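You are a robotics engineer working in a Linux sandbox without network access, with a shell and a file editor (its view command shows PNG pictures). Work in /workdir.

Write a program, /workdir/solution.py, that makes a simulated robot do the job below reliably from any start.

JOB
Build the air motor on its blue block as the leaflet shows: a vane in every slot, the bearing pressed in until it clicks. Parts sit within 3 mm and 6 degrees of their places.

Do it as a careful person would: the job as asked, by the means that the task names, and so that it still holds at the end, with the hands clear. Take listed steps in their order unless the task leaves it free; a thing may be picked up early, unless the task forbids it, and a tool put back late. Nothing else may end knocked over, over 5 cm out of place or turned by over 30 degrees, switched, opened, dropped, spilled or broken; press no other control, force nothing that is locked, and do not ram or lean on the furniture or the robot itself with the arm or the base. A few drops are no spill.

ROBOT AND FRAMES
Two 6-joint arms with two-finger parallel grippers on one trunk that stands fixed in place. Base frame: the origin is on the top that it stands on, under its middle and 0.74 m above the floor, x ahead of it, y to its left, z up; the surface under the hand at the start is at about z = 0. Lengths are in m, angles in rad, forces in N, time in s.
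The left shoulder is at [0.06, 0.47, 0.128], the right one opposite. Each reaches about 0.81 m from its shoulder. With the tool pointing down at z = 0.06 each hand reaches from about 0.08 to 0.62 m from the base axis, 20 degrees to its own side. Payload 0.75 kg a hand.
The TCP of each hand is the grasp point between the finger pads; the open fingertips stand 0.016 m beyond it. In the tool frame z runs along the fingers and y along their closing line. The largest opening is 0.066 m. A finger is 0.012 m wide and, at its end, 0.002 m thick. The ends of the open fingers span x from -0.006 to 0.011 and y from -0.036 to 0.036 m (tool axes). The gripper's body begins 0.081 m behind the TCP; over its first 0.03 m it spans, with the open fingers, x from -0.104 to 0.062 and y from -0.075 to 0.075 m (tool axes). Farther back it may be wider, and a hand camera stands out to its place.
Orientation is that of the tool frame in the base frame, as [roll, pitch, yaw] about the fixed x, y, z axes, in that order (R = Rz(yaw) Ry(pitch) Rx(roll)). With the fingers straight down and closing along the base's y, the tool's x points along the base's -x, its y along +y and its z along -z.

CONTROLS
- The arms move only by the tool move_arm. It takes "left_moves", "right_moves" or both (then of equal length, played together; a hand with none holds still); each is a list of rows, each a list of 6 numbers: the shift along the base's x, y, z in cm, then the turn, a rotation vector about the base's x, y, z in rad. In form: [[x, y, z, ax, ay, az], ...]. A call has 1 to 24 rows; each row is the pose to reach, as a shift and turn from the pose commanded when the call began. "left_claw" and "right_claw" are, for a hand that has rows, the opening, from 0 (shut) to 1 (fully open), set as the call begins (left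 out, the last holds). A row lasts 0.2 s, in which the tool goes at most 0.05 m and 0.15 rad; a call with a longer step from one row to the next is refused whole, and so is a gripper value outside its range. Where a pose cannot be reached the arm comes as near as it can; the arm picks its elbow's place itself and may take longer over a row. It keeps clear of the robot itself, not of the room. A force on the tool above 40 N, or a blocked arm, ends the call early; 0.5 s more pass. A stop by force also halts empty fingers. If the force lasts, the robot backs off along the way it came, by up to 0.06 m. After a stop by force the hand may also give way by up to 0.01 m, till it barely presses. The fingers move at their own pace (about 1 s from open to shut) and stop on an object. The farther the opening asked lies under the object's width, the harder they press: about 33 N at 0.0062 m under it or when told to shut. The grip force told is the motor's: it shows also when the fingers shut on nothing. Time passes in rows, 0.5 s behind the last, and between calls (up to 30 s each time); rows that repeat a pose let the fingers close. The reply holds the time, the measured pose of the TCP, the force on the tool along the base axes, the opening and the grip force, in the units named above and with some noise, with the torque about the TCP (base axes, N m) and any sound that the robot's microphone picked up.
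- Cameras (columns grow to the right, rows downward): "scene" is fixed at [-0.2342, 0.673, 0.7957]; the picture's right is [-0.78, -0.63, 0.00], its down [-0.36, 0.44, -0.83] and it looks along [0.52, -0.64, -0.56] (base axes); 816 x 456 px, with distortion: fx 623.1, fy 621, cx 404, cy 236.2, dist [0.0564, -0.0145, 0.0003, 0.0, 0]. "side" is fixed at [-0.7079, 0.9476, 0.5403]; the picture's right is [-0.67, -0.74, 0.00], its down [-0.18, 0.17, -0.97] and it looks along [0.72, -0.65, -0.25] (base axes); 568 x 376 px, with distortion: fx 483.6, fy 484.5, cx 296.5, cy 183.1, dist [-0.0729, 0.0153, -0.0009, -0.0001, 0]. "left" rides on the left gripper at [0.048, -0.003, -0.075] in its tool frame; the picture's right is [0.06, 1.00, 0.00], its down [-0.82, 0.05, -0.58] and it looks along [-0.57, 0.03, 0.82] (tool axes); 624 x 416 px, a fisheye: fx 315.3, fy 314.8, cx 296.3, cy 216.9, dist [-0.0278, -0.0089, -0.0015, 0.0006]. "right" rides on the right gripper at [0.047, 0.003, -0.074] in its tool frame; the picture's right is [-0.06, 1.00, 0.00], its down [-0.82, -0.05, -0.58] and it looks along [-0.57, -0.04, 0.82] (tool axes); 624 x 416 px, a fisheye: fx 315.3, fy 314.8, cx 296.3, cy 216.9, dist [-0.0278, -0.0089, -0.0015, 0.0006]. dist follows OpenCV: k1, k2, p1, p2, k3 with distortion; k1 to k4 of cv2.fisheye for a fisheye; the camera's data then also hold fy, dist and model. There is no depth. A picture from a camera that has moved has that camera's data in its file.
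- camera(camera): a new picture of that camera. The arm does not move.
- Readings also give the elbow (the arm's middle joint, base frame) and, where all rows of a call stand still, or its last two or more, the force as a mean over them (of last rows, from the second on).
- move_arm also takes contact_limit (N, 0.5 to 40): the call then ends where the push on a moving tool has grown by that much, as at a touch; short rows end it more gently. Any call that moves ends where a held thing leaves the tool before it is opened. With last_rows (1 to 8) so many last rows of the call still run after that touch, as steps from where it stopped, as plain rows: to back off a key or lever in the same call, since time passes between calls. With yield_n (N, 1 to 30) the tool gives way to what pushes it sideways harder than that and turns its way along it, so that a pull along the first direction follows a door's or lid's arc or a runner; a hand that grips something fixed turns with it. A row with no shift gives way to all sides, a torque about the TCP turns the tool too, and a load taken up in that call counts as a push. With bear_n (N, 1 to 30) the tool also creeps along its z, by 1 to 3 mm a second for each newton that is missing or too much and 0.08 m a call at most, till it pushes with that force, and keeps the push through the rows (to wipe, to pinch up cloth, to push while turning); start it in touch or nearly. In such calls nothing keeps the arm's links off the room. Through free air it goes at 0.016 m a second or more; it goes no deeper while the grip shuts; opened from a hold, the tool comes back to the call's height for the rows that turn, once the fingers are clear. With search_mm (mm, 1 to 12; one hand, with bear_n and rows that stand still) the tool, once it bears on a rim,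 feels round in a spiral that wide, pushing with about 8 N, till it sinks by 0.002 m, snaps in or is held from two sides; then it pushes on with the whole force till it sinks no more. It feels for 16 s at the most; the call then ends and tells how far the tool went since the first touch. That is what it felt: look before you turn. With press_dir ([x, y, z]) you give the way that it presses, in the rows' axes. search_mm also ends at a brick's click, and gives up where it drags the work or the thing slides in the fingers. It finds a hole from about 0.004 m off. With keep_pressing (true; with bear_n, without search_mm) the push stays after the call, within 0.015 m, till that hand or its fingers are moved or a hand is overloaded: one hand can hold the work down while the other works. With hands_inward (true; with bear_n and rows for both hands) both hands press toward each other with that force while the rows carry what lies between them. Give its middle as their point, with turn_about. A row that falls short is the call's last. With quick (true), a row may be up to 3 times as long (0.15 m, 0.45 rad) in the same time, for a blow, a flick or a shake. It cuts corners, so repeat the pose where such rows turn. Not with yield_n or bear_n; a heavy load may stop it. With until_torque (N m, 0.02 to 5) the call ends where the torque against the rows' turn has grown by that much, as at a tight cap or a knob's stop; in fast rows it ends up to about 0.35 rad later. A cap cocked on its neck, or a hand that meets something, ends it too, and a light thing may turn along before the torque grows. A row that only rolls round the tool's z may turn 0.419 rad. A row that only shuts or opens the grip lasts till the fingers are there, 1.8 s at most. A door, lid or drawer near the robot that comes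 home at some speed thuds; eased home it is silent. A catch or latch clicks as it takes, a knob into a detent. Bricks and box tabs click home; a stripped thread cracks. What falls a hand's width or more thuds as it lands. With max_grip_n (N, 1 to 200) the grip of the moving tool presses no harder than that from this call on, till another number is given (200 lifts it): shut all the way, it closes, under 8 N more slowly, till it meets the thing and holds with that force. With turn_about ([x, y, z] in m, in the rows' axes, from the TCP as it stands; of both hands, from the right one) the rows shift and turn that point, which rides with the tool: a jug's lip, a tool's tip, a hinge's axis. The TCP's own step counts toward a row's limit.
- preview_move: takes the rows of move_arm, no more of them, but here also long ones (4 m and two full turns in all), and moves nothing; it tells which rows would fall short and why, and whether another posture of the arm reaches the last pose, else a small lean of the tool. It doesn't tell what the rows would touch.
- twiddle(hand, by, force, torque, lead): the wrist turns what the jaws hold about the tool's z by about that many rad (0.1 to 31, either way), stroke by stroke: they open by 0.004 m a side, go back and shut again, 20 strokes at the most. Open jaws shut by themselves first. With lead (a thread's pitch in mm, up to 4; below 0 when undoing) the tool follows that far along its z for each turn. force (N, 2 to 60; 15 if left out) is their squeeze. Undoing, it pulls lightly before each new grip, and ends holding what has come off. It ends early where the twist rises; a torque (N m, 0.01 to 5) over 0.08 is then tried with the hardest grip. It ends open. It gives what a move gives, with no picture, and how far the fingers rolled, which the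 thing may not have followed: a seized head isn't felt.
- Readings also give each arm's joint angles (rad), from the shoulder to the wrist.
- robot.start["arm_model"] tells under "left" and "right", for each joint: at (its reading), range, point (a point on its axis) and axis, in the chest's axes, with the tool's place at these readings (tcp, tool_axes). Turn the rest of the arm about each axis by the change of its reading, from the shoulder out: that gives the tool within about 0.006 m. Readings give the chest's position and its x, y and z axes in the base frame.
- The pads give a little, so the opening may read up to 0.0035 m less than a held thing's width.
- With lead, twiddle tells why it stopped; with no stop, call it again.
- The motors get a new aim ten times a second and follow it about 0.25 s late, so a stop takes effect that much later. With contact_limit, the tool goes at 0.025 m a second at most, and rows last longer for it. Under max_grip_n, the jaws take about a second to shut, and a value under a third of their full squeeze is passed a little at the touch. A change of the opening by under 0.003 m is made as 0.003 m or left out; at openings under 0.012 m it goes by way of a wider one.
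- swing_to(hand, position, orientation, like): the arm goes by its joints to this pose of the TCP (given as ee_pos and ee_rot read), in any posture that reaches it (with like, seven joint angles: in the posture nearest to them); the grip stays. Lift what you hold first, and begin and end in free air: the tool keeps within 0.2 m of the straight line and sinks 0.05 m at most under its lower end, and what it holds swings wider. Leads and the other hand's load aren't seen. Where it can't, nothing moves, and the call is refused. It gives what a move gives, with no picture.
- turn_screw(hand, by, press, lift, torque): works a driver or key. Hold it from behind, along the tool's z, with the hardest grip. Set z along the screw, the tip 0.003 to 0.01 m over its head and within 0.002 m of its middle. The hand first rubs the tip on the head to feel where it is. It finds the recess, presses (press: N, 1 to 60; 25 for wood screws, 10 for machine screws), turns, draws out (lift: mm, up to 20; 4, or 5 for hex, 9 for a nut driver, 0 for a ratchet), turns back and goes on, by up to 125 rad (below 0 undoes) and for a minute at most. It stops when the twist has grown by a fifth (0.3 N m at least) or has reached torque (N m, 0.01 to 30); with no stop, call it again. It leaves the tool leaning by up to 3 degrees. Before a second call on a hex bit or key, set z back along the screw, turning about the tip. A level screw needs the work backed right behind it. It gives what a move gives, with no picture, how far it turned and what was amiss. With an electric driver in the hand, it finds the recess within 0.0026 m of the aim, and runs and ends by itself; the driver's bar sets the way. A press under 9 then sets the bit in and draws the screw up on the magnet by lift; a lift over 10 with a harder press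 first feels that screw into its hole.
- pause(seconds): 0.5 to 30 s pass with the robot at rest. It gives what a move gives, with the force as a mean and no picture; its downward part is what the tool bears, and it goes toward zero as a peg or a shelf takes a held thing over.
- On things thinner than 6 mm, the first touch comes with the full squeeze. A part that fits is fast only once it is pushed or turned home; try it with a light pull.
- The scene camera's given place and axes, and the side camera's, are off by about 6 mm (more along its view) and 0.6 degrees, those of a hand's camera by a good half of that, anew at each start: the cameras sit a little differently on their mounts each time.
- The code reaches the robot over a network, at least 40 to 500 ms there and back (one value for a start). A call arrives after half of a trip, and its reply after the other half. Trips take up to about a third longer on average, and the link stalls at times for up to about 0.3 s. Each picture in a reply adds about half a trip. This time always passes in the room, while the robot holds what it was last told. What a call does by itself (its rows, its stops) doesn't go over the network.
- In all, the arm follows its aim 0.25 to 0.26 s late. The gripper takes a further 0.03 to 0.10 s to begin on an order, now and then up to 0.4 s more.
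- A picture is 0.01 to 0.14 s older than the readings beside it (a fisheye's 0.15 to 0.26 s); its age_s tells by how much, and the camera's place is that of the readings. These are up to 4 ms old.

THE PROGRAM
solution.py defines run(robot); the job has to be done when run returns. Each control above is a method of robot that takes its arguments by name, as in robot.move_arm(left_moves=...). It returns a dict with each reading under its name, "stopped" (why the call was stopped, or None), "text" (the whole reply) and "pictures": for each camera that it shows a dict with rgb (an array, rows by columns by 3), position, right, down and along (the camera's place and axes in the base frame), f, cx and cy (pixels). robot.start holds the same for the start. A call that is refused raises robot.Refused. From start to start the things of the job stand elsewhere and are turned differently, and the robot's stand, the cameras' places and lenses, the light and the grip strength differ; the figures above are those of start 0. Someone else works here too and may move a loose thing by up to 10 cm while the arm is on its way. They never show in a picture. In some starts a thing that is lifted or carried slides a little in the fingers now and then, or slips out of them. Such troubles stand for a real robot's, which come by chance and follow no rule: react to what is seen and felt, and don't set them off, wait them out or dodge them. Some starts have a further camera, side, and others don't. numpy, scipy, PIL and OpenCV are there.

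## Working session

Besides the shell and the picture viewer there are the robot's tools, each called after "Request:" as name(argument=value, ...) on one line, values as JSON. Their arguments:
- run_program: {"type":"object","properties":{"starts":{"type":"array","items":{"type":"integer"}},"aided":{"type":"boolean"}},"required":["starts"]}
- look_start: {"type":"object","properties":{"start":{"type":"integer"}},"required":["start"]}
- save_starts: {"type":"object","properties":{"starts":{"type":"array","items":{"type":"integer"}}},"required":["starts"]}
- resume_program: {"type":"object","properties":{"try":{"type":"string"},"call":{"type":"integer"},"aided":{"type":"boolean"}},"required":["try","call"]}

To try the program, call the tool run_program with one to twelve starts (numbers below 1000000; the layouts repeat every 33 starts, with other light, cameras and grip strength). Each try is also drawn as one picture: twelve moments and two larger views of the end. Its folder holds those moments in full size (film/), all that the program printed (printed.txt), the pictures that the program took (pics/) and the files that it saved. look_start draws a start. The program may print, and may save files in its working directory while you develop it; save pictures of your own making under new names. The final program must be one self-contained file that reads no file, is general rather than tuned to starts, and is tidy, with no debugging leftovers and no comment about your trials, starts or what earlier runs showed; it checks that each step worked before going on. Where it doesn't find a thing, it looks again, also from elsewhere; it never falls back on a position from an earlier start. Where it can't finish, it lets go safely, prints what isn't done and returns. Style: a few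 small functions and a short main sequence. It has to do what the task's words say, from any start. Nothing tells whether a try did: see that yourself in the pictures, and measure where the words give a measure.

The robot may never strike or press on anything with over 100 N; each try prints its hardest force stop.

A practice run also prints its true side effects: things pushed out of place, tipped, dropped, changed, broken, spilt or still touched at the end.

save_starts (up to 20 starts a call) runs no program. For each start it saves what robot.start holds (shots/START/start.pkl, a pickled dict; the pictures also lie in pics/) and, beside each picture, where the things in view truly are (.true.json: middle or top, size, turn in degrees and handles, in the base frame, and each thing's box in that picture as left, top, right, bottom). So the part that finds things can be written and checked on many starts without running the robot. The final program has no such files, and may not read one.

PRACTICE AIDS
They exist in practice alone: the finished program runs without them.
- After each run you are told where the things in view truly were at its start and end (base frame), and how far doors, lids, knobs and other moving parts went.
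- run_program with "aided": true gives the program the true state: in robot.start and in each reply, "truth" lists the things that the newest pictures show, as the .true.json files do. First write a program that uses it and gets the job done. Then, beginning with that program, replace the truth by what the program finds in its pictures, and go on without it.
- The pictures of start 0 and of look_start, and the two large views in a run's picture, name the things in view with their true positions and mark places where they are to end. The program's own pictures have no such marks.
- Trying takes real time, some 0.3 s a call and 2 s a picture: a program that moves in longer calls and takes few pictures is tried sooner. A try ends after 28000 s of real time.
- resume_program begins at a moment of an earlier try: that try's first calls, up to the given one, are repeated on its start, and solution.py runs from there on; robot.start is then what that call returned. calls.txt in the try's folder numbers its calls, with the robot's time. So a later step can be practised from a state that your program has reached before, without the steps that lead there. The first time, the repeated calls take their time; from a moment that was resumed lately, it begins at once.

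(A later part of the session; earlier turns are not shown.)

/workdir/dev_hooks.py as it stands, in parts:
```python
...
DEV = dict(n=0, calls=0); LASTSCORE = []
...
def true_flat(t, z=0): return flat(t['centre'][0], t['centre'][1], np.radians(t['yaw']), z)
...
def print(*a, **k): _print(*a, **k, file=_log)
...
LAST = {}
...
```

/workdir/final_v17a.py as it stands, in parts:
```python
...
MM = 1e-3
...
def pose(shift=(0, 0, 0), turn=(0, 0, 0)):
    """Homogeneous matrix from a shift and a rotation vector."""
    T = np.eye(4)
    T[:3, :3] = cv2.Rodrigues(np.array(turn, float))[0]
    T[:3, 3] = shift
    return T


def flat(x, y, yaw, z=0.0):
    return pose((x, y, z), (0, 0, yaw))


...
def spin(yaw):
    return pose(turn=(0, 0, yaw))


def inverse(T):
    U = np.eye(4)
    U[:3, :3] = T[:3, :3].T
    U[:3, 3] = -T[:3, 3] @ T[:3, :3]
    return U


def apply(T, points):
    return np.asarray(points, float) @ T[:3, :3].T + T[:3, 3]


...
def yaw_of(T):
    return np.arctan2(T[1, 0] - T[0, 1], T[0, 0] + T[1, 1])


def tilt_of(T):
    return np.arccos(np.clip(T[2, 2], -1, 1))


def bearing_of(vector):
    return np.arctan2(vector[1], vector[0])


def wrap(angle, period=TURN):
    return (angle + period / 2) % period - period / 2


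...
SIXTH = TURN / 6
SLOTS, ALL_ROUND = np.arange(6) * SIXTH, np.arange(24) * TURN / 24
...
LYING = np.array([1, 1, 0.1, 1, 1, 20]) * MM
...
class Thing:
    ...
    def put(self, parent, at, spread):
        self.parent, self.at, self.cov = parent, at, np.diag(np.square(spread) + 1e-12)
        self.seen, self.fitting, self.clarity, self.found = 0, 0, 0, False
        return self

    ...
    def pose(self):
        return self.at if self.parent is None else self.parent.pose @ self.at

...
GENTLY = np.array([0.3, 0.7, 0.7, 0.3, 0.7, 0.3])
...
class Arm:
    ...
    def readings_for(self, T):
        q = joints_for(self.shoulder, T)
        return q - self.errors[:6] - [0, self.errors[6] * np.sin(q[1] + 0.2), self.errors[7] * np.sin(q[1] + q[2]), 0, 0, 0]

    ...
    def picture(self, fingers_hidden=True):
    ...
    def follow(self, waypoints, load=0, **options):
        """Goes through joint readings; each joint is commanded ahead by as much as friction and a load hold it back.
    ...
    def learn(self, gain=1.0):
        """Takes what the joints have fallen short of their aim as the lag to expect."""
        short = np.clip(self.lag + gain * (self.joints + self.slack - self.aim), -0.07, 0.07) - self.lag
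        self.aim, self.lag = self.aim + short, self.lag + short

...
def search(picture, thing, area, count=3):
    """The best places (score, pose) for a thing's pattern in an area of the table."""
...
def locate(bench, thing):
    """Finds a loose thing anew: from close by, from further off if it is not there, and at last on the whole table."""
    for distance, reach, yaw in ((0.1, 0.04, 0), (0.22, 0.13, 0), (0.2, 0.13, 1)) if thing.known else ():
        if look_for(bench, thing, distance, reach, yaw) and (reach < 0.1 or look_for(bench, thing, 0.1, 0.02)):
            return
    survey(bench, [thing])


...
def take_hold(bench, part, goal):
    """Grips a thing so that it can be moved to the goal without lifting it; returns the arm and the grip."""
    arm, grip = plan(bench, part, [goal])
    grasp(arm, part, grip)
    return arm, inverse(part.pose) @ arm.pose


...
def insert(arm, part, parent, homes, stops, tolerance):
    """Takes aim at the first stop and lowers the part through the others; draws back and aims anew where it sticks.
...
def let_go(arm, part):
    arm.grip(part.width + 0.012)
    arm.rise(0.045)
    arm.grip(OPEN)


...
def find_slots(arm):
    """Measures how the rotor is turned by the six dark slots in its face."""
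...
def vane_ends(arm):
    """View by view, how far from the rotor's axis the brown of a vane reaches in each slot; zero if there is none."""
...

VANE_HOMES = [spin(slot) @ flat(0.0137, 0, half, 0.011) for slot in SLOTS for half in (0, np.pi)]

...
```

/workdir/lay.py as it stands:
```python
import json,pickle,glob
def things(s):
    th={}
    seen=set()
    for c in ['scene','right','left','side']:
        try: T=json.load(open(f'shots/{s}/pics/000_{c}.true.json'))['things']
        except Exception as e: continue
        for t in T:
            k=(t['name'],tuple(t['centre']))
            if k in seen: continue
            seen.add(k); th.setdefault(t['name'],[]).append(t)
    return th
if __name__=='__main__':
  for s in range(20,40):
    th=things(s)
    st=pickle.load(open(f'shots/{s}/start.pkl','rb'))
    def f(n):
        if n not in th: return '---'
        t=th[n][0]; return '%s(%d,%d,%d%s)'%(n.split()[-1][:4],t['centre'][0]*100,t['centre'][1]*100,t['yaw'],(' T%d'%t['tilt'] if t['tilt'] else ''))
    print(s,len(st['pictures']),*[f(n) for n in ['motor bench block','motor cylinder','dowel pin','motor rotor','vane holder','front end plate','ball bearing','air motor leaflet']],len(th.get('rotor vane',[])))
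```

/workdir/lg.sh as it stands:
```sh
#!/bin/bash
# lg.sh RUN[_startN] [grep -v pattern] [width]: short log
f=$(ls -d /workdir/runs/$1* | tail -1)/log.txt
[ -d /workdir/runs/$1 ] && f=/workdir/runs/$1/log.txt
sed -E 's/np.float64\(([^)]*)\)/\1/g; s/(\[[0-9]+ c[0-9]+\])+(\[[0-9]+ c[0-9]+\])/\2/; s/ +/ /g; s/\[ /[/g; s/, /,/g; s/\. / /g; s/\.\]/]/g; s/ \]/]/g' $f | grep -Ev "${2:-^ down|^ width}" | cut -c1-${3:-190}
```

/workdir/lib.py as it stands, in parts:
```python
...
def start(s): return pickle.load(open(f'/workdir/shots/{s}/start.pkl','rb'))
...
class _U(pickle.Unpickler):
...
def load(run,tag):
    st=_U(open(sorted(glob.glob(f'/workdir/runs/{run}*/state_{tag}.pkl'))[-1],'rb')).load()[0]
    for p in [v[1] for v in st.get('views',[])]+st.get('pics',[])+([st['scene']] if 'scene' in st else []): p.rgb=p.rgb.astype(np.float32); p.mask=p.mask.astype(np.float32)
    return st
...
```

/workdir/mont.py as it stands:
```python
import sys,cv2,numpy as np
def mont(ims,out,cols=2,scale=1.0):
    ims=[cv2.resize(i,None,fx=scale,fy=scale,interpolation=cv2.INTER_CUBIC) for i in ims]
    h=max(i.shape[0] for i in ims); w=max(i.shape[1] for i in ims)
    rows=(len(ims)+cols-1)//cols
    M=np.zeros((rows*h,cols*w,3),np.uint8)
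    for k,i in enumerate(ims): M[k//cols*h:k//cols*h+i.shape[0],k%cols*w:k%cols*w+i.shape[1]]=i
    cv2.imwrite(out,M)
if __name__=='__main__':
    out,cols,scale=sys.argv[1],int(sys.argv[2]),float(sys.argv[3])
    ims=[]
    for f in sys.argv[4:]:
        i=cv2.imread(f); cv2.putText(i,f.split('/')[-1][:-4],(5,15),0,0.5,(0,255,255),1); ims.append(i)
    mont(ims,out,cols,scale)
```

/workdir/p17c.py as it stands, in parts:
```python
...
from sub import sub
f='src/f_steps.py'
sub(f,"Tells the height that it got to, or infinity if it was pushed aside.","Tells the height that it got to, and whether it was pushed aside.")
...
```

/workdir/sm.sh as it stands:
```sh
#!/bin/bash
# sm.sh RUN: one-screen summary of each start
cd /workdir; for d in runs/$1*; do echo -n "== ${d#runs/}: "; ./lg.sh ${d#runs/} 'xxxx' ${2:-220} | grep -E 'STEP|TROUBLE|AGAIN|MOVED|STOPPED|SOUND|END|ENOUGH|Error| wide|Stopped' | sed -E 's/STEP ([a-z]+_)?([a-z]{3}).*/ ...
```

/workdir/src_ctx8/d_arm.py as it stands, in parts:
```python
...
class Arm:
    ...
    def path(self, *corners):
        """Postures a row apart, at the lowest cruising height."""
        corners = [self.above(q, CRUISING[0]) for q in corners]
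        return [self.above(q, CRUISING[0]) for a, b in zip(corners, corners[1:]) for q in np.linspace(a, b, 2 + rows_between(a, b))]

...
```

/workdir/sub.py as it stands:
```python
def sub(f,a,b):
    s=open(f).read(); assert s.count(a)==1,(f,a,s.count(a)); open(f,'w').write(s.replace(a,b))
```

View /workdir/v/a.png

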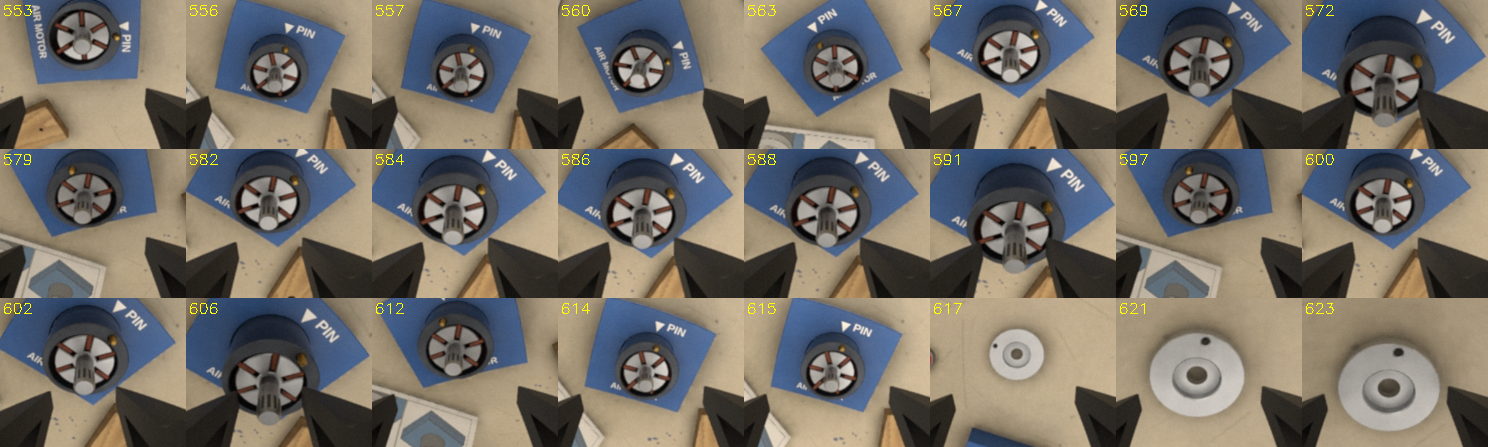

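```bash
cd /workdir && cat > t95.py <<'E'
import glob,re,numpy as np
np.set_printoptions(precision=2,suppress=True,linewidth=180)
R=[];names=[]
for d in sorted(glob.glob('runs/07[5-9]*')+glob.glob('runs/08[0-2]*')):
    try: L=open(d+'/log.txt').read()
    except: continue
    L=re.sub(r'np.float64\(([^)]*)\)',r'\1',L)
    prev=[]
    for seg in L.split('STEP ')[1:]:
        if not seg.startswith('set_vane'): continue
        m=re.search(r'sunk \[([^\]]*)\] (\S+) (\S+) (\S+)',seg)
        if not m: continue
        rad=lambda l:[float(x) for x in re.findall(r'\(5[123], ([\d.]+), \d+\)',l)]
        t=[l for l in seg[:m.start()].split('\n') if 'rotor yaw' in l]
        if t: prev=rad(t[-1])
        e=[l for l in seg[m.end():].split('\n') if ' ends' in l]
        if not e: continue
        now=rad(e[0]); rest=list(now)
        if len(now)==len(prev)+1:
            from itertools import combinations
            k=min(range(len(now)),key=lambda k:np.abs(np.array(sorted(now[:k]+now[k+1:]))-sorted(prev)).sum())
            lean=float(re.findall(r'plan vane \S+ \S+ lean (\S+)',seg)[-1])
            lo=re.findall(r'lower vane 29.0 .*true \[([^\]]*)\] tilt (\d+)',seg)
            R.append([now[k],*np.array(m[1].split(),float),abs(np.cos(float(m[2])))*np.sign(np.cos(float(m[2]))),abs(float(m[3])),lean,float(lo[-1][1]) if lo else 0]); names.append(d[5:])
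        prev=now
R=np.array(R); np.save('land.npy',R)
print(len(R),'cols r dx dy h tilt yaw half bearing lean truetilt')
for lo,hi in ((0,60),(60,120),(120,181)):
    s=R[(R[:,7]>=lo)&(R[:,7]<hi)]; print(lo,len(s),np.percentile(s[:,0],[5,25,50,75,90,100]))
s=R[R[:,7]>60]
for c,n in ((3,'h'),(8,'lean'),(6,'half'),(9,'tilt'),(1,'dx')):
    v=s[:,c]*(s[:,6] if c==1 else 1); q=np.unique(np.percentile(v,[0,25,50,75,100]))
    print(n,[(round(a,1),int(m.sum()),round(s[m,0].mean(),1),round((s[m,0]>16).mean(),2)) for a,b in zip(q,list(q[1:])+[99]) for m in [(v>=a)&(v<b)] if m.sum()>2].__repr__().replace('np.float64',''))
for r,n in zip(R,names):
    if r[0]>16.2: print(n,r)
E
python t95.py
```

```text
264 cols r dx dy h tilt yaw half bearing lean truetilt
0 94 [13.4 14.1 14.5 15.2 15.7 16.6]
60 90 [13.45 14.   14.35 15.6  16.42 17.7 ]
120 80 [13.59 14.1  14.4  15.3  17.55 20.  ]
h [((14.0), 43, (15.0), (0.21)), ((18.6), 42, (14.9), (0.21)), ((21.8), 42, (15.1), (0.21)), ((25.4), 42, (14.6), (0.14))]
lean [((0.2), 127, (14.9), (0.17)), ((0.3), 39, (15.1), (0.26)), ((0.8), 4, (14.8), (0.25))]
half [((-1.0), 92, (15.1), (0.22)), ((1.0), 78, (14.7), (0.17))]
tilt [((0.0), 11, (15.4), (0.36)), ((1.0), 153, (14.9), (0.18)), ((2.0), 6, (15.5), (0.33))]
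dx [((-1.3), 43, (14.6), (0.16)), ((-0.1), 42, (15.1), (0.21)), ((0.3), 42, (15.0), (0.12)), ((0.9), 42, (15.0), (0.29))]
077_start219 [ 20.    -0.56  -0.69  22.58   3.54   5.62  -1.   150.     0.15   0.  ]
077_start220 [ 16.6    0.     0.26  19.18   4.23   3.19  -1.   149.     0.15   1.  ]
077_start221 [16.6  -1.72  0.18 30.86  2.46  1.21 -1.   90.    0.3   1.  ]
077_start223 [16.4  -0.44 -0.38 15.93  4.41  0.94 -1.   91.    0.3   1.  ]
077_start225 [16.6   0.13 -0.01 18.05  6.51 -2.66 -1.   90.    0.45  2.  ]
077_start225 [16.6  -0.97 -0.12 21.18  2.62 -0.81 -1.   30.    0.45  1.  ]
077_start229 [17.7   0.01 -0.17 21.31  8.87 -7.15  1.   90.    0.15  1.  ]
077_start229 [ 18.2   -0.27   0.23  24.39   3.59  -2.48   1.   148.     0.15   1.  ]
080_start230 [16.3  -1.12 -0.5  21.72  1.61 11.05 -1.   91.    0.15  1.  ]
080_start232 [16.3  -0.51  0.54 18.85  2.33 -1.43  1.   92.    0.15  1.  ]
080_start233 [ 18.    -0.3    0.44  22.69   3.71  -3.2   -1.   151.     0.15   1.  ]
080_start236 [17.    0.16  0.04 16.63  2.24  1.43 -1.   90.    0.3   1.  ]
080_start245 [ 18.4    0.5    0.42  19.36   1.71  -0.87   1.   150.     0.15   1.  ]
080_start245 [ 18.4    0.06  -0.63  28.5    0.22   0.61  -1.   151.     0.15   1.  ]
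080_start256 [17.2   0.27  0.15 15.37  0.79 -0.56 -1.   92.    0.3   0.  ]
081_start234 [17.    1.17  0.35 30.55  1.35  0.19  1.   87.    0.15  1.  ]
081_start240 [ 17.5   -0.06  -0.08  24.16   3.83   1.02  -1.   147.     0.15   2.  ]
081_start241 [16.3  -0.34  0.44 21.6   3.83  0.83  1.   90.    0.15  1.  ]
081_start247 [ 19.2   -0.25   0.55  17.72   7.44   2.49  -1.   152.     0.45   1.  ]
081_start248 [ 17.3    1.6   -0.42  16.2    2.81   2.39   1.   146.     0.3    1.  ]
081_start248 [ 17.5   -1.3   -0.46  29.48   5.18   4.3   -1.   155.     0.3    1.  ]
082_start252 [ 17.2   -1.75   0.1   23.65   5.33   4.98  -1.   148.     0.15   0.  ]
082_start252 [17.5   1.41  0.02 30.94  6.61  4.24  1.   91.    0.15  1.  ]
082_start253 [ 18.8    0.05  -0.19  22.23   2.95   2.73  -1.   148.     0.15   1.  ]
082_start254 [16.6  -1.28 -0.25 29.43  5.06 -0.51 -1.   92.    0.3   1.  ]
082_start255 [ 18.4    0.16  -0.85  20.74   3.74   0.6    1.   148.     0.15   1.  ]
082_start261 [16.8   0.57 -0.46 17.36  4.25  1.28  1.   92.    0.75  1.  ]
```

```bash
cd /workdir && cat > p17d.py <<'E'
import sys; sys.path.insert(0,'.')
from sub import sub
f='src/f_steps.py'
sub(f,"VANE_HOMES = [spin(slot) @ flat(0.0137, 0, half, 0.011) for slot in SLOTS for half in (0, np.pi)]",
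"""# A vane is let go leaning outwards: it then lands on its outer corner and rocks in towards the slot's bottom.
VANE_HOMES = [spin(slot) @ pose((0.0137, 0, 0.011), (0, 0.055, 0)) @ spin(half) for slot in SLOTS for half in (0, np.pi)]""")
E
python p17d.py; sed -n '/^def small/,$p' dev_hooks.py | tail -32
cat > dev_creep.py <<'E'
def vane_truth():
    B = LAST['motor bench block']; out = []
    for t in DEV.get('truth', []):
        p = apply(inverse(true_flat(B)), t['centre']) * 1e3
        if t['name'] == 'rotor vane' and np.hypot(*p[:2]) < 30: out.append((int(np.degrees(bearing_of(p) - np.pi / 2) % 360), round(float(np.hypot(*p[:2])), 1)))
    return sorted(out)
def turn_test(bench, angle, n):
    rotor = bench.rotor
    angle -= wrap(yaw_of(rotor.at) + angle, SIXTH)
    arm, grip = take_hold(bench, rotor, rotor.pose @ spin(angle))
    arm.picture(); a = vane_truth()
    arm.learn(GENTLY)
    arm.follow([arm.readings_for(rotor.pose @ spin(turn) @ grip) for turn in np.linspace(0, angle, n)])
    arm.picture(); b = vane_truth()
    rotor.put(bench.block, rotor.at @ spin(angle), LYING * [0.6, 0.6, 5, 1, 1, 4])
    let_go(arm, rotor)
    find_slots(arm)
    return a, b, vane_truth()
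def creep_test(bench):
    locate(bench, bench.block); list(vane_ends(bench.active))
    for n in np.random.default_rng(DEV['calls']).permutation([2, 9, 48, 144] * 2):
        before = vane_truth()
        print('\nCREEP', (int(n), before, *turn_test(bench, SIXTH, n)))
STEPS = (*STEPS[:14], creep_test)
E
echo "FROM, UNTIL = ('', 0), 99" > dev_from.py; ./build.sh dev_hooks.py dev_from.py dev_creep.py
```

```text
    import copy
    out = [(p, copy.copy(q)) for p, q in views]
    for _, q in out: q.rgb, q.mask = q.rgb.astype(np.uint8), q.mask.astype(np.uint8)
    return out
def film(bench):
    DEV['troubles'] = DEV.get('troubles', 0) + 1
    cv2.imwrite('trouble%d.jpg' % DEV['calls'], np.asarray(bench.robot.camera(camera='scene')['pictures']['scene']['rgb'])[..., ::-1])
    print('  truth', [(t['name'].split()[-1], np.round(np.array(t['centre']) * 1e3).astype(int).tolist(), t['tilt']) for t in DEV.get('truth', [])])
def refresh(b):
    class R: start = pickle.load(open('/workdir/shots/0/start.pkl', 'rb'))
    fresh = Bench(R)
    for t, f in zip(b.things, fresh.things):
        for k, v in vars(f).items():
            if k not in ('parent', 'at', 'cov') and (k != 'fallen' or not isinstance(t.fallen, list)) and (k != 'mark' or t is not b.block): setattr(t, k, v)
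    for a in b.arms: a.mishaps = getattr(a, "mishaps", [])
    return b
_attempt, _Bench, _run = attempt, Bench, run
def attempt(bench, step):
    DEV['step'] = DEV.get('step', -1) + 1
    if DEV['step'] < FROM[1] or DEV['step'] > UNTIL: return
    checkpoint('s%d' % DEV['step'], dict(bench=bench)); print('STEP', step.__name__)
    return _attempt(bench, step)
def run(robot):
    import time, traceback
    robot, t0 = Counting(robot), time.time()
    if FROM[0]:
        b = refresh(restore(robot, FROM[0], 's%d' % FROM[1])['bench'])
        globals()['Bench'] = lambda robot: globals().update(Bench=_Bench) or b
    try: _run(robot)
    except RuntimeError: print("ENOUGH")
    except Exception: print(traceback.format_exc())
    print('END', DEV['calls'], round(time.time() - t0), 'cam', round(DEV.get('camera', 0)), 'move', round(DEV.get('move_arm', 0)), 'cpu', round(time.process_time()), in_motor())
```

Request:
run_program(starts=[275,276,277,278,279,280,281,282,285,286], aided=true)

```text
start 275: the program ran to its end; ended at 1498 s after 896 calls; force stops 0; side effects: none; picture: runs/084_start275/film.png
truly, at the start (base frame, m): motor bench block middle [0.355, -0.111, 0.017], turned 89.0 degrees; motor cylinder middle [0.323, -0.24, 0.023], turned 157.0 degrees; dowel pin middle [0.284, 0.188, 0.039], turned -118.0 degrees; motor rotor middle [0.348, 0.034, 0.042], turned 120.0 degrees; rotor vane middle [0.167, -0.264, 0.028], turned 17.0 degrees; rotor vane middle [0.177, -0.298, 0.028], turned 17.0 degrees; rotor vane middle [0.187, -0.332, 0.028], turned 17.0 degrees; rotor vane middle [0.198, -0.367, 0.028], turned 17.0 degrees; rotor vane middle [0.208, -0.401, 0.028], turned 17.0 degrees; rotor vane middle [0.219, -0.436, 0.028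], turned 17.0 degrees; front end plate middle [0.323, -0.351, 0.006], turned -35.0 degrees; ball bearing middle [0.249, -0.154, 0.004], turned -82.0 degrees; vane holder middle [0.193, -0.35, 0.009], turned -73.0 degrees; rotor holder middle [0.302, 0.222, 0.01], turned -118.0 degrees; air motor leaflet middle [0.55, -0.084, 0.133], turned -85.0 degrees; fuse stand middle [0.275, 0.79, 0.007], turned 0.0 degrees
truly, at the end (base frame, m): motor bench block middle [0.355, -0.111, 0.017], turned 89.0 degrees; motor cylinder middle [0.354, -0.111, 0.053], turned 90.0 degrees; dowel pin middle [0.33, -0.111, 0.048], turned -59.0 degrees; motor rotor middle [0.355, -0.111, 0.061], turned -151.0 degrees; rotor vane middle [0.371, -0.12, 0.052], turned 145.0 degrees; rotor vane middle [0.355, -0.127, 0.052], turned 86.0 degrees; rotor vane middle [0.355, -0.094, 0.052], turned -95.0 degrees; front end plate middle [0.323, -0.351, 0.006], turned -35.0 degrees; ball bearing middle [0.249, -0.154, 0.004], turned -82.0 degrees; vane holder middle [0.198, -0.348, 0.009], turned -73.0 degrees; fuse stand middle [0.275, 0.79, 0.007], turned 0.0 degrees

start 276: the program ran to its end; ended at 1184 s after 678 calls; force stops 0; side effects: none; picture: runs/084_start276/film.png
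truly, at the start (base frame, m): motor bench block middle [0.198, -0.223, 0.017], turned 94.0 degrees; motor cylinder middle [0.223, -0.102, 0.023], turned 129.0 degrees; dowel pin middle [0.366, -0.014, 0.039], turned -69.0 degrees; motor rotor middle [0.365, 0.161, 0.042], turned -170.0 degrees; rotor vane middle [0.272, -0.355, 0.028], turned -15.0 degrees; rotor vane middle [0.263, -0.389, 0.028], turned -15.0 degrees; rotor vane middle [0.253, -0.424, 0.028], turned -15.0 degrees; rotor vane middle [0.244, -0.459, 0.028], turned -15.0 degrees; rotor vane middle [0.235, -0.494, 0.028], turned -15.0 degrees; rotor vane middle [0.226, -0.529, 0.028], turned -15.0 degrees; front end plate middle [0.402, -0.209, 0.006], turned 63.0 degrees; ball bearing middle [0.376, -0.406, 0.004], turned -71.0 degrees; fuse stand middle [0.275, 0.69, 0.007], turned 0.0 degrees; vane holder middle [0.249, -0.442, 0.009], turned -105.0 degrees; air motor leaflet middle [0.606, -0.307, 0.133], turned -93.0 degrees
truly, at the end (base frame, m): motor bench block middle [0.198, -0.223, 0.017], turned 94.0 degrees; motor cylinder middle [0.198, -0.223, 0.053], turned 92.0 degrees; dowel pin middle [0.173, -0.224, 0.048], turned -117.0 degrees; motor rotor middle [0.198, -0.223, 0.061], turned -100.0 degrees; rotor vane middle [0.186, -0.213, 0.052], turned -43.0 degrees; rotor vane middle [0.184, -0.228, 0.052], turned 17.0 degrees; rotor vane middle [0.201, -0.206, 0.052], turned -104.0 degrees; rotor vane middle [0.195, -0.239, 0.052], turned 77.0 degrees; rotor vane middle [0.214, -0.217, 0.052], turned -164.0 degrees; rotor vane middle [0.211, -0.234, 0.052], turned 136.0 degrees; front end plate middle [0.402, -0.209, 0.006], turned 63.0 degrees; ball bearing middle [0.376, -0.406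, 0.004], turned -71.0 degrees; vane holder middle [0.25, -0.447, 0.009], turned -105.0 degrees; fuse stand middle [0.275, 0.69, 0.007], turned 0.0 degrees

start 277: the program ran to its end; ended at 1144 s after 669 calls; force stops 1, the hardest at 40 N; side effects: none; picture: runs/084_start277/film.png
truly, at the start (base frame, m): motor bench block middle [0.378, -0.084, 0.017], turned 3.0 degrees; motor cylinder middle [0.258, -0.146, 0.023], turned -32.0 degrees; dowel pin middle [0.396, 0.044, 0.039], turned -102.0 degrees; motor rotor middle [0.175, -0.257, 0.042], turned 66.0 degrees; rotor vane middle [0.373, -0.209, 0.028], turned -3.0 degrees; rotor vane middle [0.371, -0.245, 0.028], turned -3.0 degrees; rotor vane middle [0.369, -0.281, 0.028], turned -3.0 degrees; rotor vane middle [0.368, -0.317, 0.028], turned -3.0 degrees; rotor vane middle [0.366, -0.353, 0.028], turned -3.0 degrees; rotor vane middle [0.364, -0.389, 0.028], turned -3.0 degrees; front end plate middle [0.282, -0.465, 0.006], turned 66.0 degrees; ball bearing middle [0.306, -0.22, 0.004], turned 175.0 degrees; fuse stand middle [0.275, 0.69, 0.007], turned 0.0 degrees; vane holder middle [0.368, -0.299, 0.009], turned -93.0 degrees; air motor leaflet middle [0.581, -0.277, 0.133], turned -96.0 degrees; rotor holder middle [0.404, 0.081, 0.01], turned -102.0 degrees
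truly, at the end (base frame, m): motor bench block middle [0.378, -0.084, 0.017], turned 3.0 degrees; motor cylinder middle [0.377, -0.084, 0.053], turned 2.0 degrees; dowel pin middle [0.377, -0.059, 0.048], turned -110.0 degrees; motor rotor middle [0.378, -0.084, 0.061], turned -179.0 degrees; rotor vane middle [0.37, -0.071, 0.052], turned 118.0 degrees; rotor vane middle [0.362, -0.085, 0.052], turned 178.0 degrees; rotor vane middle [0.37, -0.099, 0.052], turned 57.0 degrees; rotor vane middle [0.385, -0.071, 0.052], turned -122.0 degrees; rotor vane middle [0.387, -0.099, 0.052], turned 117.0 degrees; rotor vane middle [0.395, -0.084, 0.052], turned 177.0 degrees; front end plate middle [0.282, -0.465, 0.006], turned 66.0 degrees; ball bearing middle [0.306, -0.22, 0.004], turned 175.0 degrees; fuse stand middle [0.275, 0.69, 0.007], turned 0.0 degrees; vane holder middle [0.37, -0.303, 0.009], turned -93.0 degrees

start 278: the program ran to its end; ended at 1218 s after 752 calls; force stops 0; side effects: none; picture: runs/084_start278/film.png
truly, at the start (base frame, m): motor bench block middle [0.208, -0.092, 0.017], turned -172.0 degrees; motor cylinder middle [0.176, 0.033, 0.023], turned 77.0 degrees; dowel pin middle [0.304, 0.103, 0.039], turned -85.0 degrees; motor rotor middle [0.392, 0.083, 0.042], turned -136.0 degrees; rotor vane middle [0.182, -0.2, 0.028], turned -5.0 degrees; rotor vane middle [0.179, -0.236, 0.028], turned -5.0 degrees; rotor vane middle [0.176, -0.272, 0.028], turned -5.0 degrees; rotor vane middle [0.174, -0.308, 0.028], turned -5.0 degrees; rotor vane middle [0.171, -0.344, 0.028], turned -5.0 degrees; rotor vane middle [0.168, -0.379, 0.028], turned -5.0 degrees; front end plate middle [0.327, -0.25, 0.006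], turned -93.0 degrees; ball bearing middle [0.254, -0.254, 0.004], turned 147.0 degrees; rotor holder middle [0.3, 0.14, 0.01], turned -85.0 degrees; vane holder middle [0.175, -0.29, 0.009], turned -95.0 degrees; fuse stand middle [0.225, 0.79, 0.007], turned 0.0 degrees
truly, at the end (base frame, m): motor bench block middle [0.207, -0.092, 0.017], turned -172.0 degrees; motor cylinder middle [0.207, -0.093, 0.053], turned -170.0 degrees; dowel pin middle [0.211, -0.117, 0.049], turned -48.0 degrees; motor rotor middle [0.207, -0.092, 0.061], turned -53.0 degrees; rotor vane middle [0.19, -0.094, 0.052], turned -177.0 degrees; rotor vane middle [0.201, -0.107, 0.052], turned 64.0 degrees; rotor vane middle [0.197, -0.078, 0.052], turned -57.0 degrees; rotor vane middle [0.216, -0.104, 0.052], turned 124.0 degrees; rotor vane middle [0.214, -0.077, 0.052], turned -117.0 degrees; rotor vane middle [0.223, -0.09, 0.052], turned 4.0 degrees; front end plate middle [0.327, -0.25, 0.006], turned -93.0 degrees; ball bearing middle [0.254, -0.254, 0.004], turned 147.0 degrees; vane holder middle [0.209, -0.277, 0.009], turned -93.0 degrees

start 279: the program ran to its end; ended at 1394 s after 789 calls; force stops 0; side effects: none; picture: runs/084_start279/film.png
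truly, at the start (base frame, m): motor bench block middle [0.416, 0.014, 0.017], turned 150.0 degrees; motor cylinder middle [0.117, 0.296, 0.023], turned -78.0 degrees; dowel pin middle [0.301, 0.183, 0.039], turned -82.0 degrees; motor rotor middle [0.238, -0.041, 0.042], turned 60.0 degrees; rotor vane middle [0.265, -0.179, 0.028], turned -4.0 degrees; rotor vane middle [0.263, -0.215, 0.028], turned -4.0 degrees; rotor vane middle [0.261, -0.251, 0.028], turned -4.0 degrees; rotor vane middle [0.258, -0.287, 0.028], turned -4.0 degrees; rotor vane middle [0.256, -0.323, 0.028], turned -4.0 degrees; rotor vane middle [0.254, -0.359, 0.028], turned -4.0 degrees; front end plate middle [0.104, -0.166, 0.006], turned 52.0 degrees; ball bearing middle [0.365, -0.201, 0.004], turned -34.0 degrees; rotor holder middle [0.296, 0.221, 0.01], turned -82.0 degrees; vane holder middle [0.259, -0.269, 0.009], turned -94.0 degrees; air motor leaflet middle [0.614, -0.03, 0.133], turned -90.0 degrees
truly, at the end (base frame, m): motor bench block middle [0.416, 0.014, 0.017], turned 150.0 degrees; motor cylinder middle [0.416, 0.013, 0.053], turned 151.0 degrees; dowel pin middle [0.404, -0.008, 0.048], turned -1.0 degrees; motor rotor middle [0.416, 0.013, 0.061], turned 149.0 degrees; rotor vane middle [0.403, 0.006, 0.052], turned -154.0 degrees; rotor vane middle [0.43, 0.021, 0.052], turned -154.0 degrees; rotor vane middle [0.402, 0.022, 0.052], turned 145.0 degrees; rotor vane middle [0.417, 0.03, 0.052], turned 86.0 degrees; rotor vane middle [0.43, 0.005, 0.052], turned 146.0 degrees; rotor vane middle [0.416, -0.002, 0.052], turned 86.0 degrees; front end plate middle [0.104, -0.166, 0.006], turned 52.0 degrees; ball bearing middle [0.365, -0.201, 0.004], turned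 -34.0 degrees; fuse stand middle [0.275, 0.84, 0.007], turned 0.0 degrees; vane holder middle [0.263, -0.268, 0.009], turned -94.0 degrees

start 280: the program ran to its end; ended at 1412 s after 767 calls; force stops 0; side effects: none; picture: runs/084_start280/film.png
truly, at the start (base frame, m): motor bench block middle [0.247, 0.091, 0.017], turned -88.0 degrees; motor cylinder middle [0.448, 0.089, 0.023], turned -174.0 degrees; dowel pin middle [0.276, 0.226, 0.039], turned -77.0 degrees; motor rotor middle [0.364, 0.057, 0.042], turned -120.0 degrees; rotor vane middle [0.091, -0.107, 0.028], turned 27.0 degrees; rotor vane middle [0.107, -0.139, 0.028], turned 27.0 degrees; rotor vane middle [0.124, -0.171, 0.028], turned 27.0 degrees; rotor vane middle [0.14, -0.203, 0.028], turned 27.0 degrees; rotor vane middle [0.157, -0.235, 0.028], turned 27.0 degrees; rotor vane middle [0.173, -0.267, 0.028], turned 27.0 degrees; front end plate middle [0.297, -0.117, 0.006], turned 157.0 degrees; ball bearing middle [0.128, -0.036, 0.004], turned 1.0 degrees; rotor holder middle [0.267, 0.263, 0.01], turned -77.0 degrees; vane holder middle [0.132, -0.187, 0.009], turned -63.0 degrees; air motor leaflet middle [0.619, -0.047, 0.133], turned -88.0 degrees
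truly, at the end (base frame, m): motor bench block middle [0.247, 0.091, 0.017], turned -88.0 degrees; motor cylinder middle [0.247, 0.091, 0.053], turned -87.0 degrees; dowel pin middle [0.272, 0.092, 0.048], turned -178.0 degrees; motor rotor middle [0.247, 0.091, 0.061], turned -28.0 degrees; rotor vane middle [0.261, 0.084, 0.052], turned 148.0 degrees; rotor vane middle [0.248, 0.074, 0.052], turned 88.0 degrees; rotor vane middle [0.233, 0.099, 0.052], turned 148.0 degrees; rotor vane middle [0.247, 0.107, 0.052], turned 88.0 degrees; rotor vane middle [0.26, 0.099, 0.052], turned -151.0 degrees; rotor vane middle [0.231, 0.081, 0.052], turned -153.0 degrees; front end plate middle [0.297, -0.117, 0.006], turned 157.0 degrees; ball bearing middle [0.128, -0.036, 0.004], turned 1.0 degrees; rotor holder middle [0.268, 0.263, 0.01], turned -76.0 degrees

start 281: the program ran to its end; ended at 1272 s after 718 calls; force stops 0; side effects: none; picture: runs/084_start281/film.png
truly, at the start (base frame, m): motor bench block middle [0.259, 0.039, 0.017], turned -132.0 degrees; motor cylinder middle [0.282, -0.153, 0.023], turned -108.0 degrees; dowel pin middle [0.213, 0.218, 0.039], turned -120.0 degrees; motor rotor middle [0.076, 0.096, 0.042], turned 122.0 degrees; rotor vane middle [0.191, -0.11, 0.028], turned -10.0 degrees; rotor vane middle [0.184, -0.146, 0.028], turned -10.0 degrees; rotor vane middle [0.178, -0.181, 0.028], turned -10.0 degrees; rotor vane middle [0.172, -0.217, 0.028], turned -10.0 degrees; rotor vane middle [0.166, -0.252, 0.028], turned -10.0 degrees; rotor vane middle [0.16, -0.288, 0.028], turned -10.0 degrees; front end plate middle [0.107, 0.008, 0.006], turned 133.0 degrees; ball bearing middle [0.207, -0.352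, 0.004], turned -14.0 degrees; air motor leaflet middle [0.463, -0.086, 0.133], turned -89.0 degrees; rotor holder middle [0.232, 0.251, 0.01], turned -120.0 degrees; vane holder middle [0.175, -0.199, 0.009], turned -100.0 degrees
truly, at the end (base frame, m): motor bench block middle [0.259, 0.039, 0.017], turned -132.0 degrees; motor cylinder middle [0.259, 0.039, 0.053], turned -133.0 degrees; dowel pin middle [0.277, 0.023, 0.048], turned 134.0 degrees; motor rotor middle [0.258, 0.039, 0.061], turned -76.0 degrees; rotor vane middle [0.254, 0.056, 0.052], turned 99.0 degrees; rotor vane middle [0.246, 0.027, 0.052], turned -141.0 degrees; rotor vane middle [0.241, 0.044, 0.052], turned 159.0 degrees; rotor vane middle [0.262, 0.024, 0.052], turned 100.0 degrees; rotor vane middle [0.27, 0.05, 0.052], turned -140.0 degrees; rotor vane middle [0.273, 0.035, 0.052], turned -20.0 degrees; front end plate middle [0.107, 0.008, 0.006], turned 133.0 degrees; ball bearing middle [0.207, -0.352, 0.004], turned -14.0 degrees; rotor holder middle [0.232, 0.251, 0.01], turned -119.0 degrees

start 282: the program ran to its end; ended at 1519 s after 687 calls; force stops 0; side effects: none; picture: runs/084_start282/film.png
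truly, at the start (base frame, m): motor bench block middle [0.313, -0.059, 0.017], turned -8.0 degrees; motor cylinder middle [0.172, 0.171, 0.023], turned -114.0 degrees; dowel pin middle [0.396, 0.166, 0.039], turned -53.0 degrees; motor rotor middle [0.211, 0.049, 0.042], turned 12.0 degrees; rotor vane middle [0.266, -0.254, 0.028], turned 5.0 degrees; rotor vane middle [0.269, -0.29, 0.028], turned 5.0 degrees; rotor vane middle [0.272, -0.326, 0.028], turned 5.0 degrees; rotor vane middle [0.276, -0.362, 0.028], turned 5.0 degrees; rotor vane middle [0.279, -0.398, 0.028], turned 5.0 degrees; rotor vane middle [0.282, -0.434, 0.028], turned 5.0 degrees; front end plate middle [0.366, -0.252, 0.006], turned 36.0 degrees; ball bearing middle [0.108, -0.151, 0.004], turned 115.0 degrees; vane holder middle [0.274, -0.344, 0.009], turned -85.0 degrees; rotor holder middle [0.373, 0.196, 0.01], turned -53.0 degrees; fuse stand middle [0.275, 0.79, 0.007], turned 0.0 degrees
truly, at the end (base frame, m): motor bench block middle [0.313, -0.059, 0.017], turned -8.0 degrees; motor cylinder middle [0.313, -0.059, 0.053], turned -8.0 degrees; dowel pin middle [0.316, -0.035, 0.048], turned -66.0 degrees; motor rotor middle [0.313, -0.059, 0.061], turned 109.0 degrees; rotor vane middle [0.33, -0.063, 0.052], turned 165.0 degrees; rotor vane middle [0.323, -0.048, 0.052], turned -134.0 degrees; rotor vane middle [0.319, -0.077, 0.052], turned 104.0 degrees; rotor vane middle [0.308, -0.045, 0.052], turned -75.0 degrees; rotor vane middle [0.302, -0.072, 0.052], turned 45.0 degrees; rotor vane middle [0.298, -0.056, 0.052], turned 165.0 degrees; front end plate middle [0.366, -0.252, 0.006], turned 36.0 degrees; ball bearing middle [0.108, -0.151, 0.004], turned 115.0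 degrees; vane holder middle [0.276, -0.348, 0.009], turned -84.0 degrees

start 285: the program ran to its end; ended at 1174 s after 671 calls; force stops 0; side effects: none; picture: runs/084_start285/film.png
truly, at the start (base frame, m): motor bench block middle [0.323, -0.09, 0.017], turned -114.0 degrees; motor cylinder middle [0.194, -0.001, 0.023], turned -108.0 degrees; dowel pin middle [0.314, 0.191, 0.039], turned -61.0 degrees; motor rotor middle [0.094, 0.078, 0.042], turned -97.0 degrees; rotor vane middle [0.134, -0.217, 0.028], turned 18.0 degrees; rotor vane middle [0.146, -0.251, 0.028], turned 18.0 degrees; rotor vane middle [0.157, -0.286, 0.028], turned 18.0 degrees; rotor vane middle [0.168, -0.32, 0.028], turned 18.0 degrees; rotor vane middle [0.18, -0.354, 0.028], turned 18.0 degrees; rotor vane middle [0.191, -0.388, 0.028], turned 18.0 degrees; front end plate middle [0.234, -0.527, 0.006], turned -52.0 degrees; ball bearing middle [0.317, -0.276, 0.004], turned 170.0 degrees; rotor holder middle [0.295, 0.224, 0.01], turned -61.0 degrees; air motor leaflet middle [0.601, -0.003, 0.133], turned -96.0 degrees; vane holder middle [0.163, -0.303, 0.009], turned -72.0 degrees
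truly, at the end (base frame, m): motor bench block middle [0.323, -0.09, 0.017], turned -114.0 degrees; motor cylinder middle [0.323, -0.09, 0.053], turned -113.0 degrees; motor rotor middle [0.323, -0.09, 0.061], turned 1.0 degrees; rotor vane middle [0.338, -0.09, 0.052], turned 178.0 degrees; rotor vane middle [0.331, -0.103, 0.052], turned 118.0 degrees; rotor vane middle [0.33, -0.077, 0.052], turned -122.0 degrees; rotor vane middle [0.315, -0.106, 0.052], turned 57.0 degrees; rotor vane middle [0.316, -0.077, 0.052], turned -62.0 degrees; rotor vane middle [0.307, -0.091, 0.052], turned 178.0 degrees; front end plate middle [0.234, -0.527, 0.006], turned -52.0 degrees; ball bearing middle [0.317, -0.276, 0.004], turned 170.0 degrees; vane holder middle [0.169, -0.296, 0.009], turned -71.0 degrees

start 286: the program ran to its end; ended at 1372 s after 672 calls; force stops 0; side effects: none; picture: runs/084_start286/film.png
truly, at the start (base frame, m): motor bench block middle [0.174, -0.091, 0.017], turned -96.0 degrees; motor cylinder middle [0.096, -0.272, 0.023], turned 80.0 degrees; dowel pin middle [0.315, -0.019, 0.039], turned -105.0 degrees; motor rotor middle [0.405, 0.15, 0.042], turned 134.0 degrees; rotor vane middle [0.265, -0.202, 0.028], turned -21.0 degrees; rotor vane middle [0.252, -0.236, 0.028], turned -21.0 degrees; rotor vane middle [0.239, -0.27, 0.028], turned -21.0 degrees; rotor vane middle [0.226, -0.303, 0.028], turned -21.0 degrees; rotor vane middle [0.213, -0.337, 0.028], turned -21.0 degrees; rotor vane middle [0.2, -0.37, 0.028], turned -21.0 degrees; front end plate middle [0.386, -0.423, 0.006], turned 167.0 degrees; ball bearing middle [0.286, -0.563, 0.004], turned -123.0 degrees; vane holder middle [0.232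, -0.286, 0.009], turned -111.0 degrees; air motor leaflet middle [0.535, -0.149, 0.133], turned -93.0 degrees; fuse stand middle [0.225, 0.74, 0.007], turned 0.0 degrees
truly, at the end (base frame, m): motor bench block middle [0.174, -0.091, 0.017], turned -96.0 degrees; motor cylinder middle [0.174, -0.091, 0.053], turned -96.0 degrees; dowel pin middle [0.198, -0.094, 0.048], turned -6.0 degrees; motor rotor middle [0.174, -0.091, 0.061], turned -157.0 degrees; rotor vane middle [0.159, -0.098, 0.052], turned -160.0 degrees; rotor vane middle [0.16, -0.082, 0.052], turned -39.0 degrees; rotor vane middle [0.172, -0.108, 0.052], turned 79.0 degrees; rotor vane middle [0.176, -0.075, 0.052], turned -100.0 degrees; rotor vane middle [0.186, -0.101, 0.052], turned -39.0 degrees; rotor vane middle [0.188, -0.085, 0.052], turned 20.0 degrees; front end plate middle [0.386, -0.423, 0.006], turned 167.0 degrees; ball bearing middle [0.286, -0.563, 0.004], turned -123.0 degrees; fuse stand middle [0.225, 0.74, 0.007], turned 0.0 degrees; vane holder middle [0.237, -0.281, 0.009], turned -110.0 degrees
```

```bash
cd /workdir && cp final_v17a.py solution.py; cat > sm2.sh <<'E'
#!/bin/bash
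cd /workdir; ./sm.sh $1 | sed -E 's/\[[0-9]+ c[0-9]+\] ?//g; s/\(52,([0-9.]+),0\)/\1/g; s/MOVED ([a-z ]+) \[[^;]*;/MV \1;/g; s/ove;bea;par;//; s/(cyl|rot|pla|bea) \[-?[01] -?[01] (53|61|81|85)\] -?[0-9]+\/0,//g; s/AGAIN/A/g' | cut -c1-${2:-600}
E
chmod +x sm2.sh; ./sm2.sh 084 | sed 's/END.*//'; sed -i "s#sorted(glob.glob('runs/07\[5-9\]\*')+glob.glob('runs/08\[0-2\]\*'))#sorted(glob.glob('runs/'+__import__('sys').argv[1]+'*'))#" t95.py; python t95.py 084 | grep -v "^h\|^lean\|^tilt\|^dx"; cat > t96.py <<'E'
import glob,numpy as np
D={}
for d in sorted(glob.glob('runs/084*')):
    for l in open(d+'/log.txt'):
        if l.startswith('CREEP'):
            n,*S=eval(l[6:])
            if any(len(s)!=6 for s in S): continue
            r=np.array(S)[:,:,1]; r[2:]=np.roll(r[2:],-1,1)
            for k in (0,1,2):
                if r[0,k]<18.5: D.setdefault(n,[]).append([k,*np.diff(r[:,k])])
for n,v in sorted(D.items()):
    v=np.array(v); print(n,len(v),'grip,turn,release',v[:,1:].mean(0).round(2),'sd',v[:,1:].sum(1).std().round(2),'by slot',[v[v[:,0]==k,1:].sum(1).mean().round(2).item() for k in range(3)])
E
python t96.py
```

```text
== 084_start275: pin;!pin does not sit in its place;cyl; A; A; A; A; A;!hand does not settle;!hand does not settle; A; A;pin;rot;rot;van;van;van;van;van;van;tes;
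== 084_start276: pin;w;cyl; A;pin;rot;w;rot;van;van;van;A;van;van;van;tes;
== 084_start277: pin;cyl;pin;STOPPED;rot;rot;van;van;van;van;van;van;tes;
== 084_start278: pin;w;cyl;w;A;pin;w;w;w;w;rot;rot;van;MV vane holder;van;van;van;van;A;A;van;tes;
== 084_start279: pin;cyl;pin;w;rot;w;rot;van;w;A;A;van;van;A;A;van;van;w;van;w;w;w;tes;
== 084_start280: pin;cyl;pin;rot;rot;van;A;van;A;A;van;van;van;A;A;van;tes;
== 084_start281: pin;cyl;pin;rot;rot;van;van;van;van;van;van; A; A; A;tes;
== 084_start282: pin;w;A;cyl;pin;w;rot;w;rot;van;van;van;van;A;A;van;van;tes;
== 084_start285: pin;!pin does not enter its hole;cyl;pin;w;rot;rot;van;van;van;van;van;van;tes;
== 084_start286: pin;cyl;A;pin;rot;rot;van;van;van;A;A;van;van;van;tes;
60 cols r dx dy h tilt yaw half bearing lean truetilt
0 20 [13.   13.6  14.3  15.   15.34 15.8 ]
60 20 [13.   13.35 14.1  15.   16.37 18.  ]
120 20 [13.   13.9  14.4  15.38 17.23 19.2 ]
084_start275 [ 19.2    0.05  -0.12  18.72   4.96   1.94   1.   151.     0.15   4.  ]
084_start279 [ 18.4    0.87   1.19  28.94   5.09  -2.72  -1.   147.     0.45   3.  ]
084_start280 [16.3  -0.09  0.39 15.37  2.59 -3.9  -1.   83.    0.45  3.  ]
084_start280 [ 18.    -1.34   1.79  27.86   2.37   4.38   1.   101.     0.45   5.  ]
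084_start281 [17.   -0.06  0.39 30.15  9.35 -1.82 -1.   90.    0.45  4.  ]
084_start281 [ 17.1    0.77  -1.24  28.39   2.97   6.15  -1.   151.     0.45   4.  ]
2 60 grip,turn,release [-0.01  0.86  0.01] sd 0.57 by slot [0.62, 0.95, 0.99]
9 59 grip,turn,release [-0.01  0.91 -0.01] sd 0.67 by slot [0.65, 0.91, 1.12]
48 60 grip,turn,release [0.01 0.75 0.05] sd 0.67 by slot [0.64, 0.94, 0.85]
144 59 grip,turn,release [ 0.03  0.84 -0.05] sd 0.83 by slot [0.62, 0.77, 1.11]
```

```bash
cd /workdir
cat > t97.py <<'E'
from lib import *
from lib import _U
import sys
R=[];names=[]
for d in sorted(sum([glob.glob('runs/'+a+'*') for a in sys.argv[1:]],[])):
    try: L=open(d+'/log.txt').read()
    except: continue
    L=re.sub(r'np.float64\(([^)]*)\)',r'\1',L); prev=[]
    for seg in L.split('STEP ')[1:]:
        if not seg.startswith('set_vane'): continue
        m=re.search(r'sunk \[([^\]]*)\] (\S+) (\S+) (\S+)',seg)
        if not m: continue
        rad=lambda l:[float(x) for x in re.findall(r'\(5[123], ([\d.]+), \d+\)',l)]
        t=[l for l in seg[:m.start()].split('\n') if 'rotor yaw' in l]
        if t: prev=rad(t[-1])
        e=[l for l in seg[m.end():].split('\n') if ' ends' in l]
        if not e: continue
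        now=rad(e[0]); c=re.findall(r'c(\d+)\] lower vane 29.0',seg[:m.start()])
        if len(now)==len(prev)+1 and c:
            k=min(range(len(now)),key=lambda k:np.abs(np.array(sorted(now[:k]+now[k+1:]))-sorted(prev)).sum())
            try: st=_U(open(f'{d}/tr_{int(c[-1]):03d}.pkl','rb')).load()[0]
            except Exception as ex: prev=now; continue
            arm,v=st['arm'],st['things'][-1]; ro=arm.bench.rotor
            out=(v.pose-ro.pose)[:3,3]*[1,1,0]; out/=np.linalg.norm(out)
            g=np.array([(x,0,z) for x in np.linspace(-5.5,5.5,23) for z in np.linspace(20,44,49)])*MM
            p=apply(v.at,g); rise=.016-p[:,2]; ins=(rise>0)&(p[:,0]>-.0014-.36*rise)&(p[:,0]<.0086+.19*rise)
            w=(apply(v.pose,g[ins])-apply(v.pose,[0,0,.022]))@out*1e3
            s=np.array(m[1].split(),float); half=np.sign(np.cos(float(m[2])))
            R.append([now[k],abs(float(m[3])),w.mean(),arm.pose[:3,0]@out,s[2],s[0]*half,abs(s[1]),np.pi-tilt_of(arm.pose),d[5:8]=='084',(arm.pose[:3,3]-apply(v.pose,[0,0,.022]))@out*1e3]); names.append(d[5:])
        prev=now
R=np.array(R); np.save('land.npy',R); print(len(R))
s=R[R[:,1]>60]
for sign in (1,-1):
  for lo,hi in ((-9,-.5),(-.5,.8),(.8,1.7),(1.7,9)):
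    m=(s[:,3]*sign>0)&(s[:,2]>=lo)&(s[:,2]<hi)
    if m.any(): print('toolx.out',sign,'grip offset',lo,hi,'n',m.sum(),'r',np.percentile(s[m,0],[10,50,75,90,100]),'>16: %.2f'%(s[m,0]>16).mean(),'h %.0f'%s[m,4].mean(),'tcp %.1f'%s[m,9].mean())
for lo,hi in ((0,.15),(.15,.35),(.35,.6),(.6,9)):
    m=(s[:,6]>=lo)&(s[:,6]<hi); print('dy',lo,m.sum(),(s[m,0]>16).mean().round(2))
E
python t97.py 07 08
```

```text
421
toolx.out 1 grip offset -0.5 0.8 n 17 r [13.84 14.4  15.   15.14 15.5 ] >16: 0.00 h 26 tcp 0.2
toolx.out 1 grip offset 0.8 1.7 n 139 r [13.9  14.6  15.7  17.04 20.  ] >16: 0.21 h 20 tcp 1.8
toolx.out 1 grip offset 1.7 9 n 57 r [13.32 14.6  15.2  16.14 19.2 ] >16: 0.14 h 16 tcp 4.4
toolx.out -1 grip offset -0.5 0.8 n 32 r [13.51 14.1  16.6  17.19 18.4 ] >16: 0.31 h 30 tcp 3.3
toolx.out -1 grip offset 0.8 1.7 n 26 r [13.   14.2  15.65 17.1  18.4 ] >16: 0.19 h 27 tcp 4.3
toolx.out -1 grip offset 1.7 9 n 3 r [14.5  14.9  17.05 18.34 19.2 ] >16: 0.33 h 18 tcp 6.7
dy 0 71 0.18
dy 0.15 94 0.14
dy 0.35 76 0.24
dy 0.6 33 0.27
```

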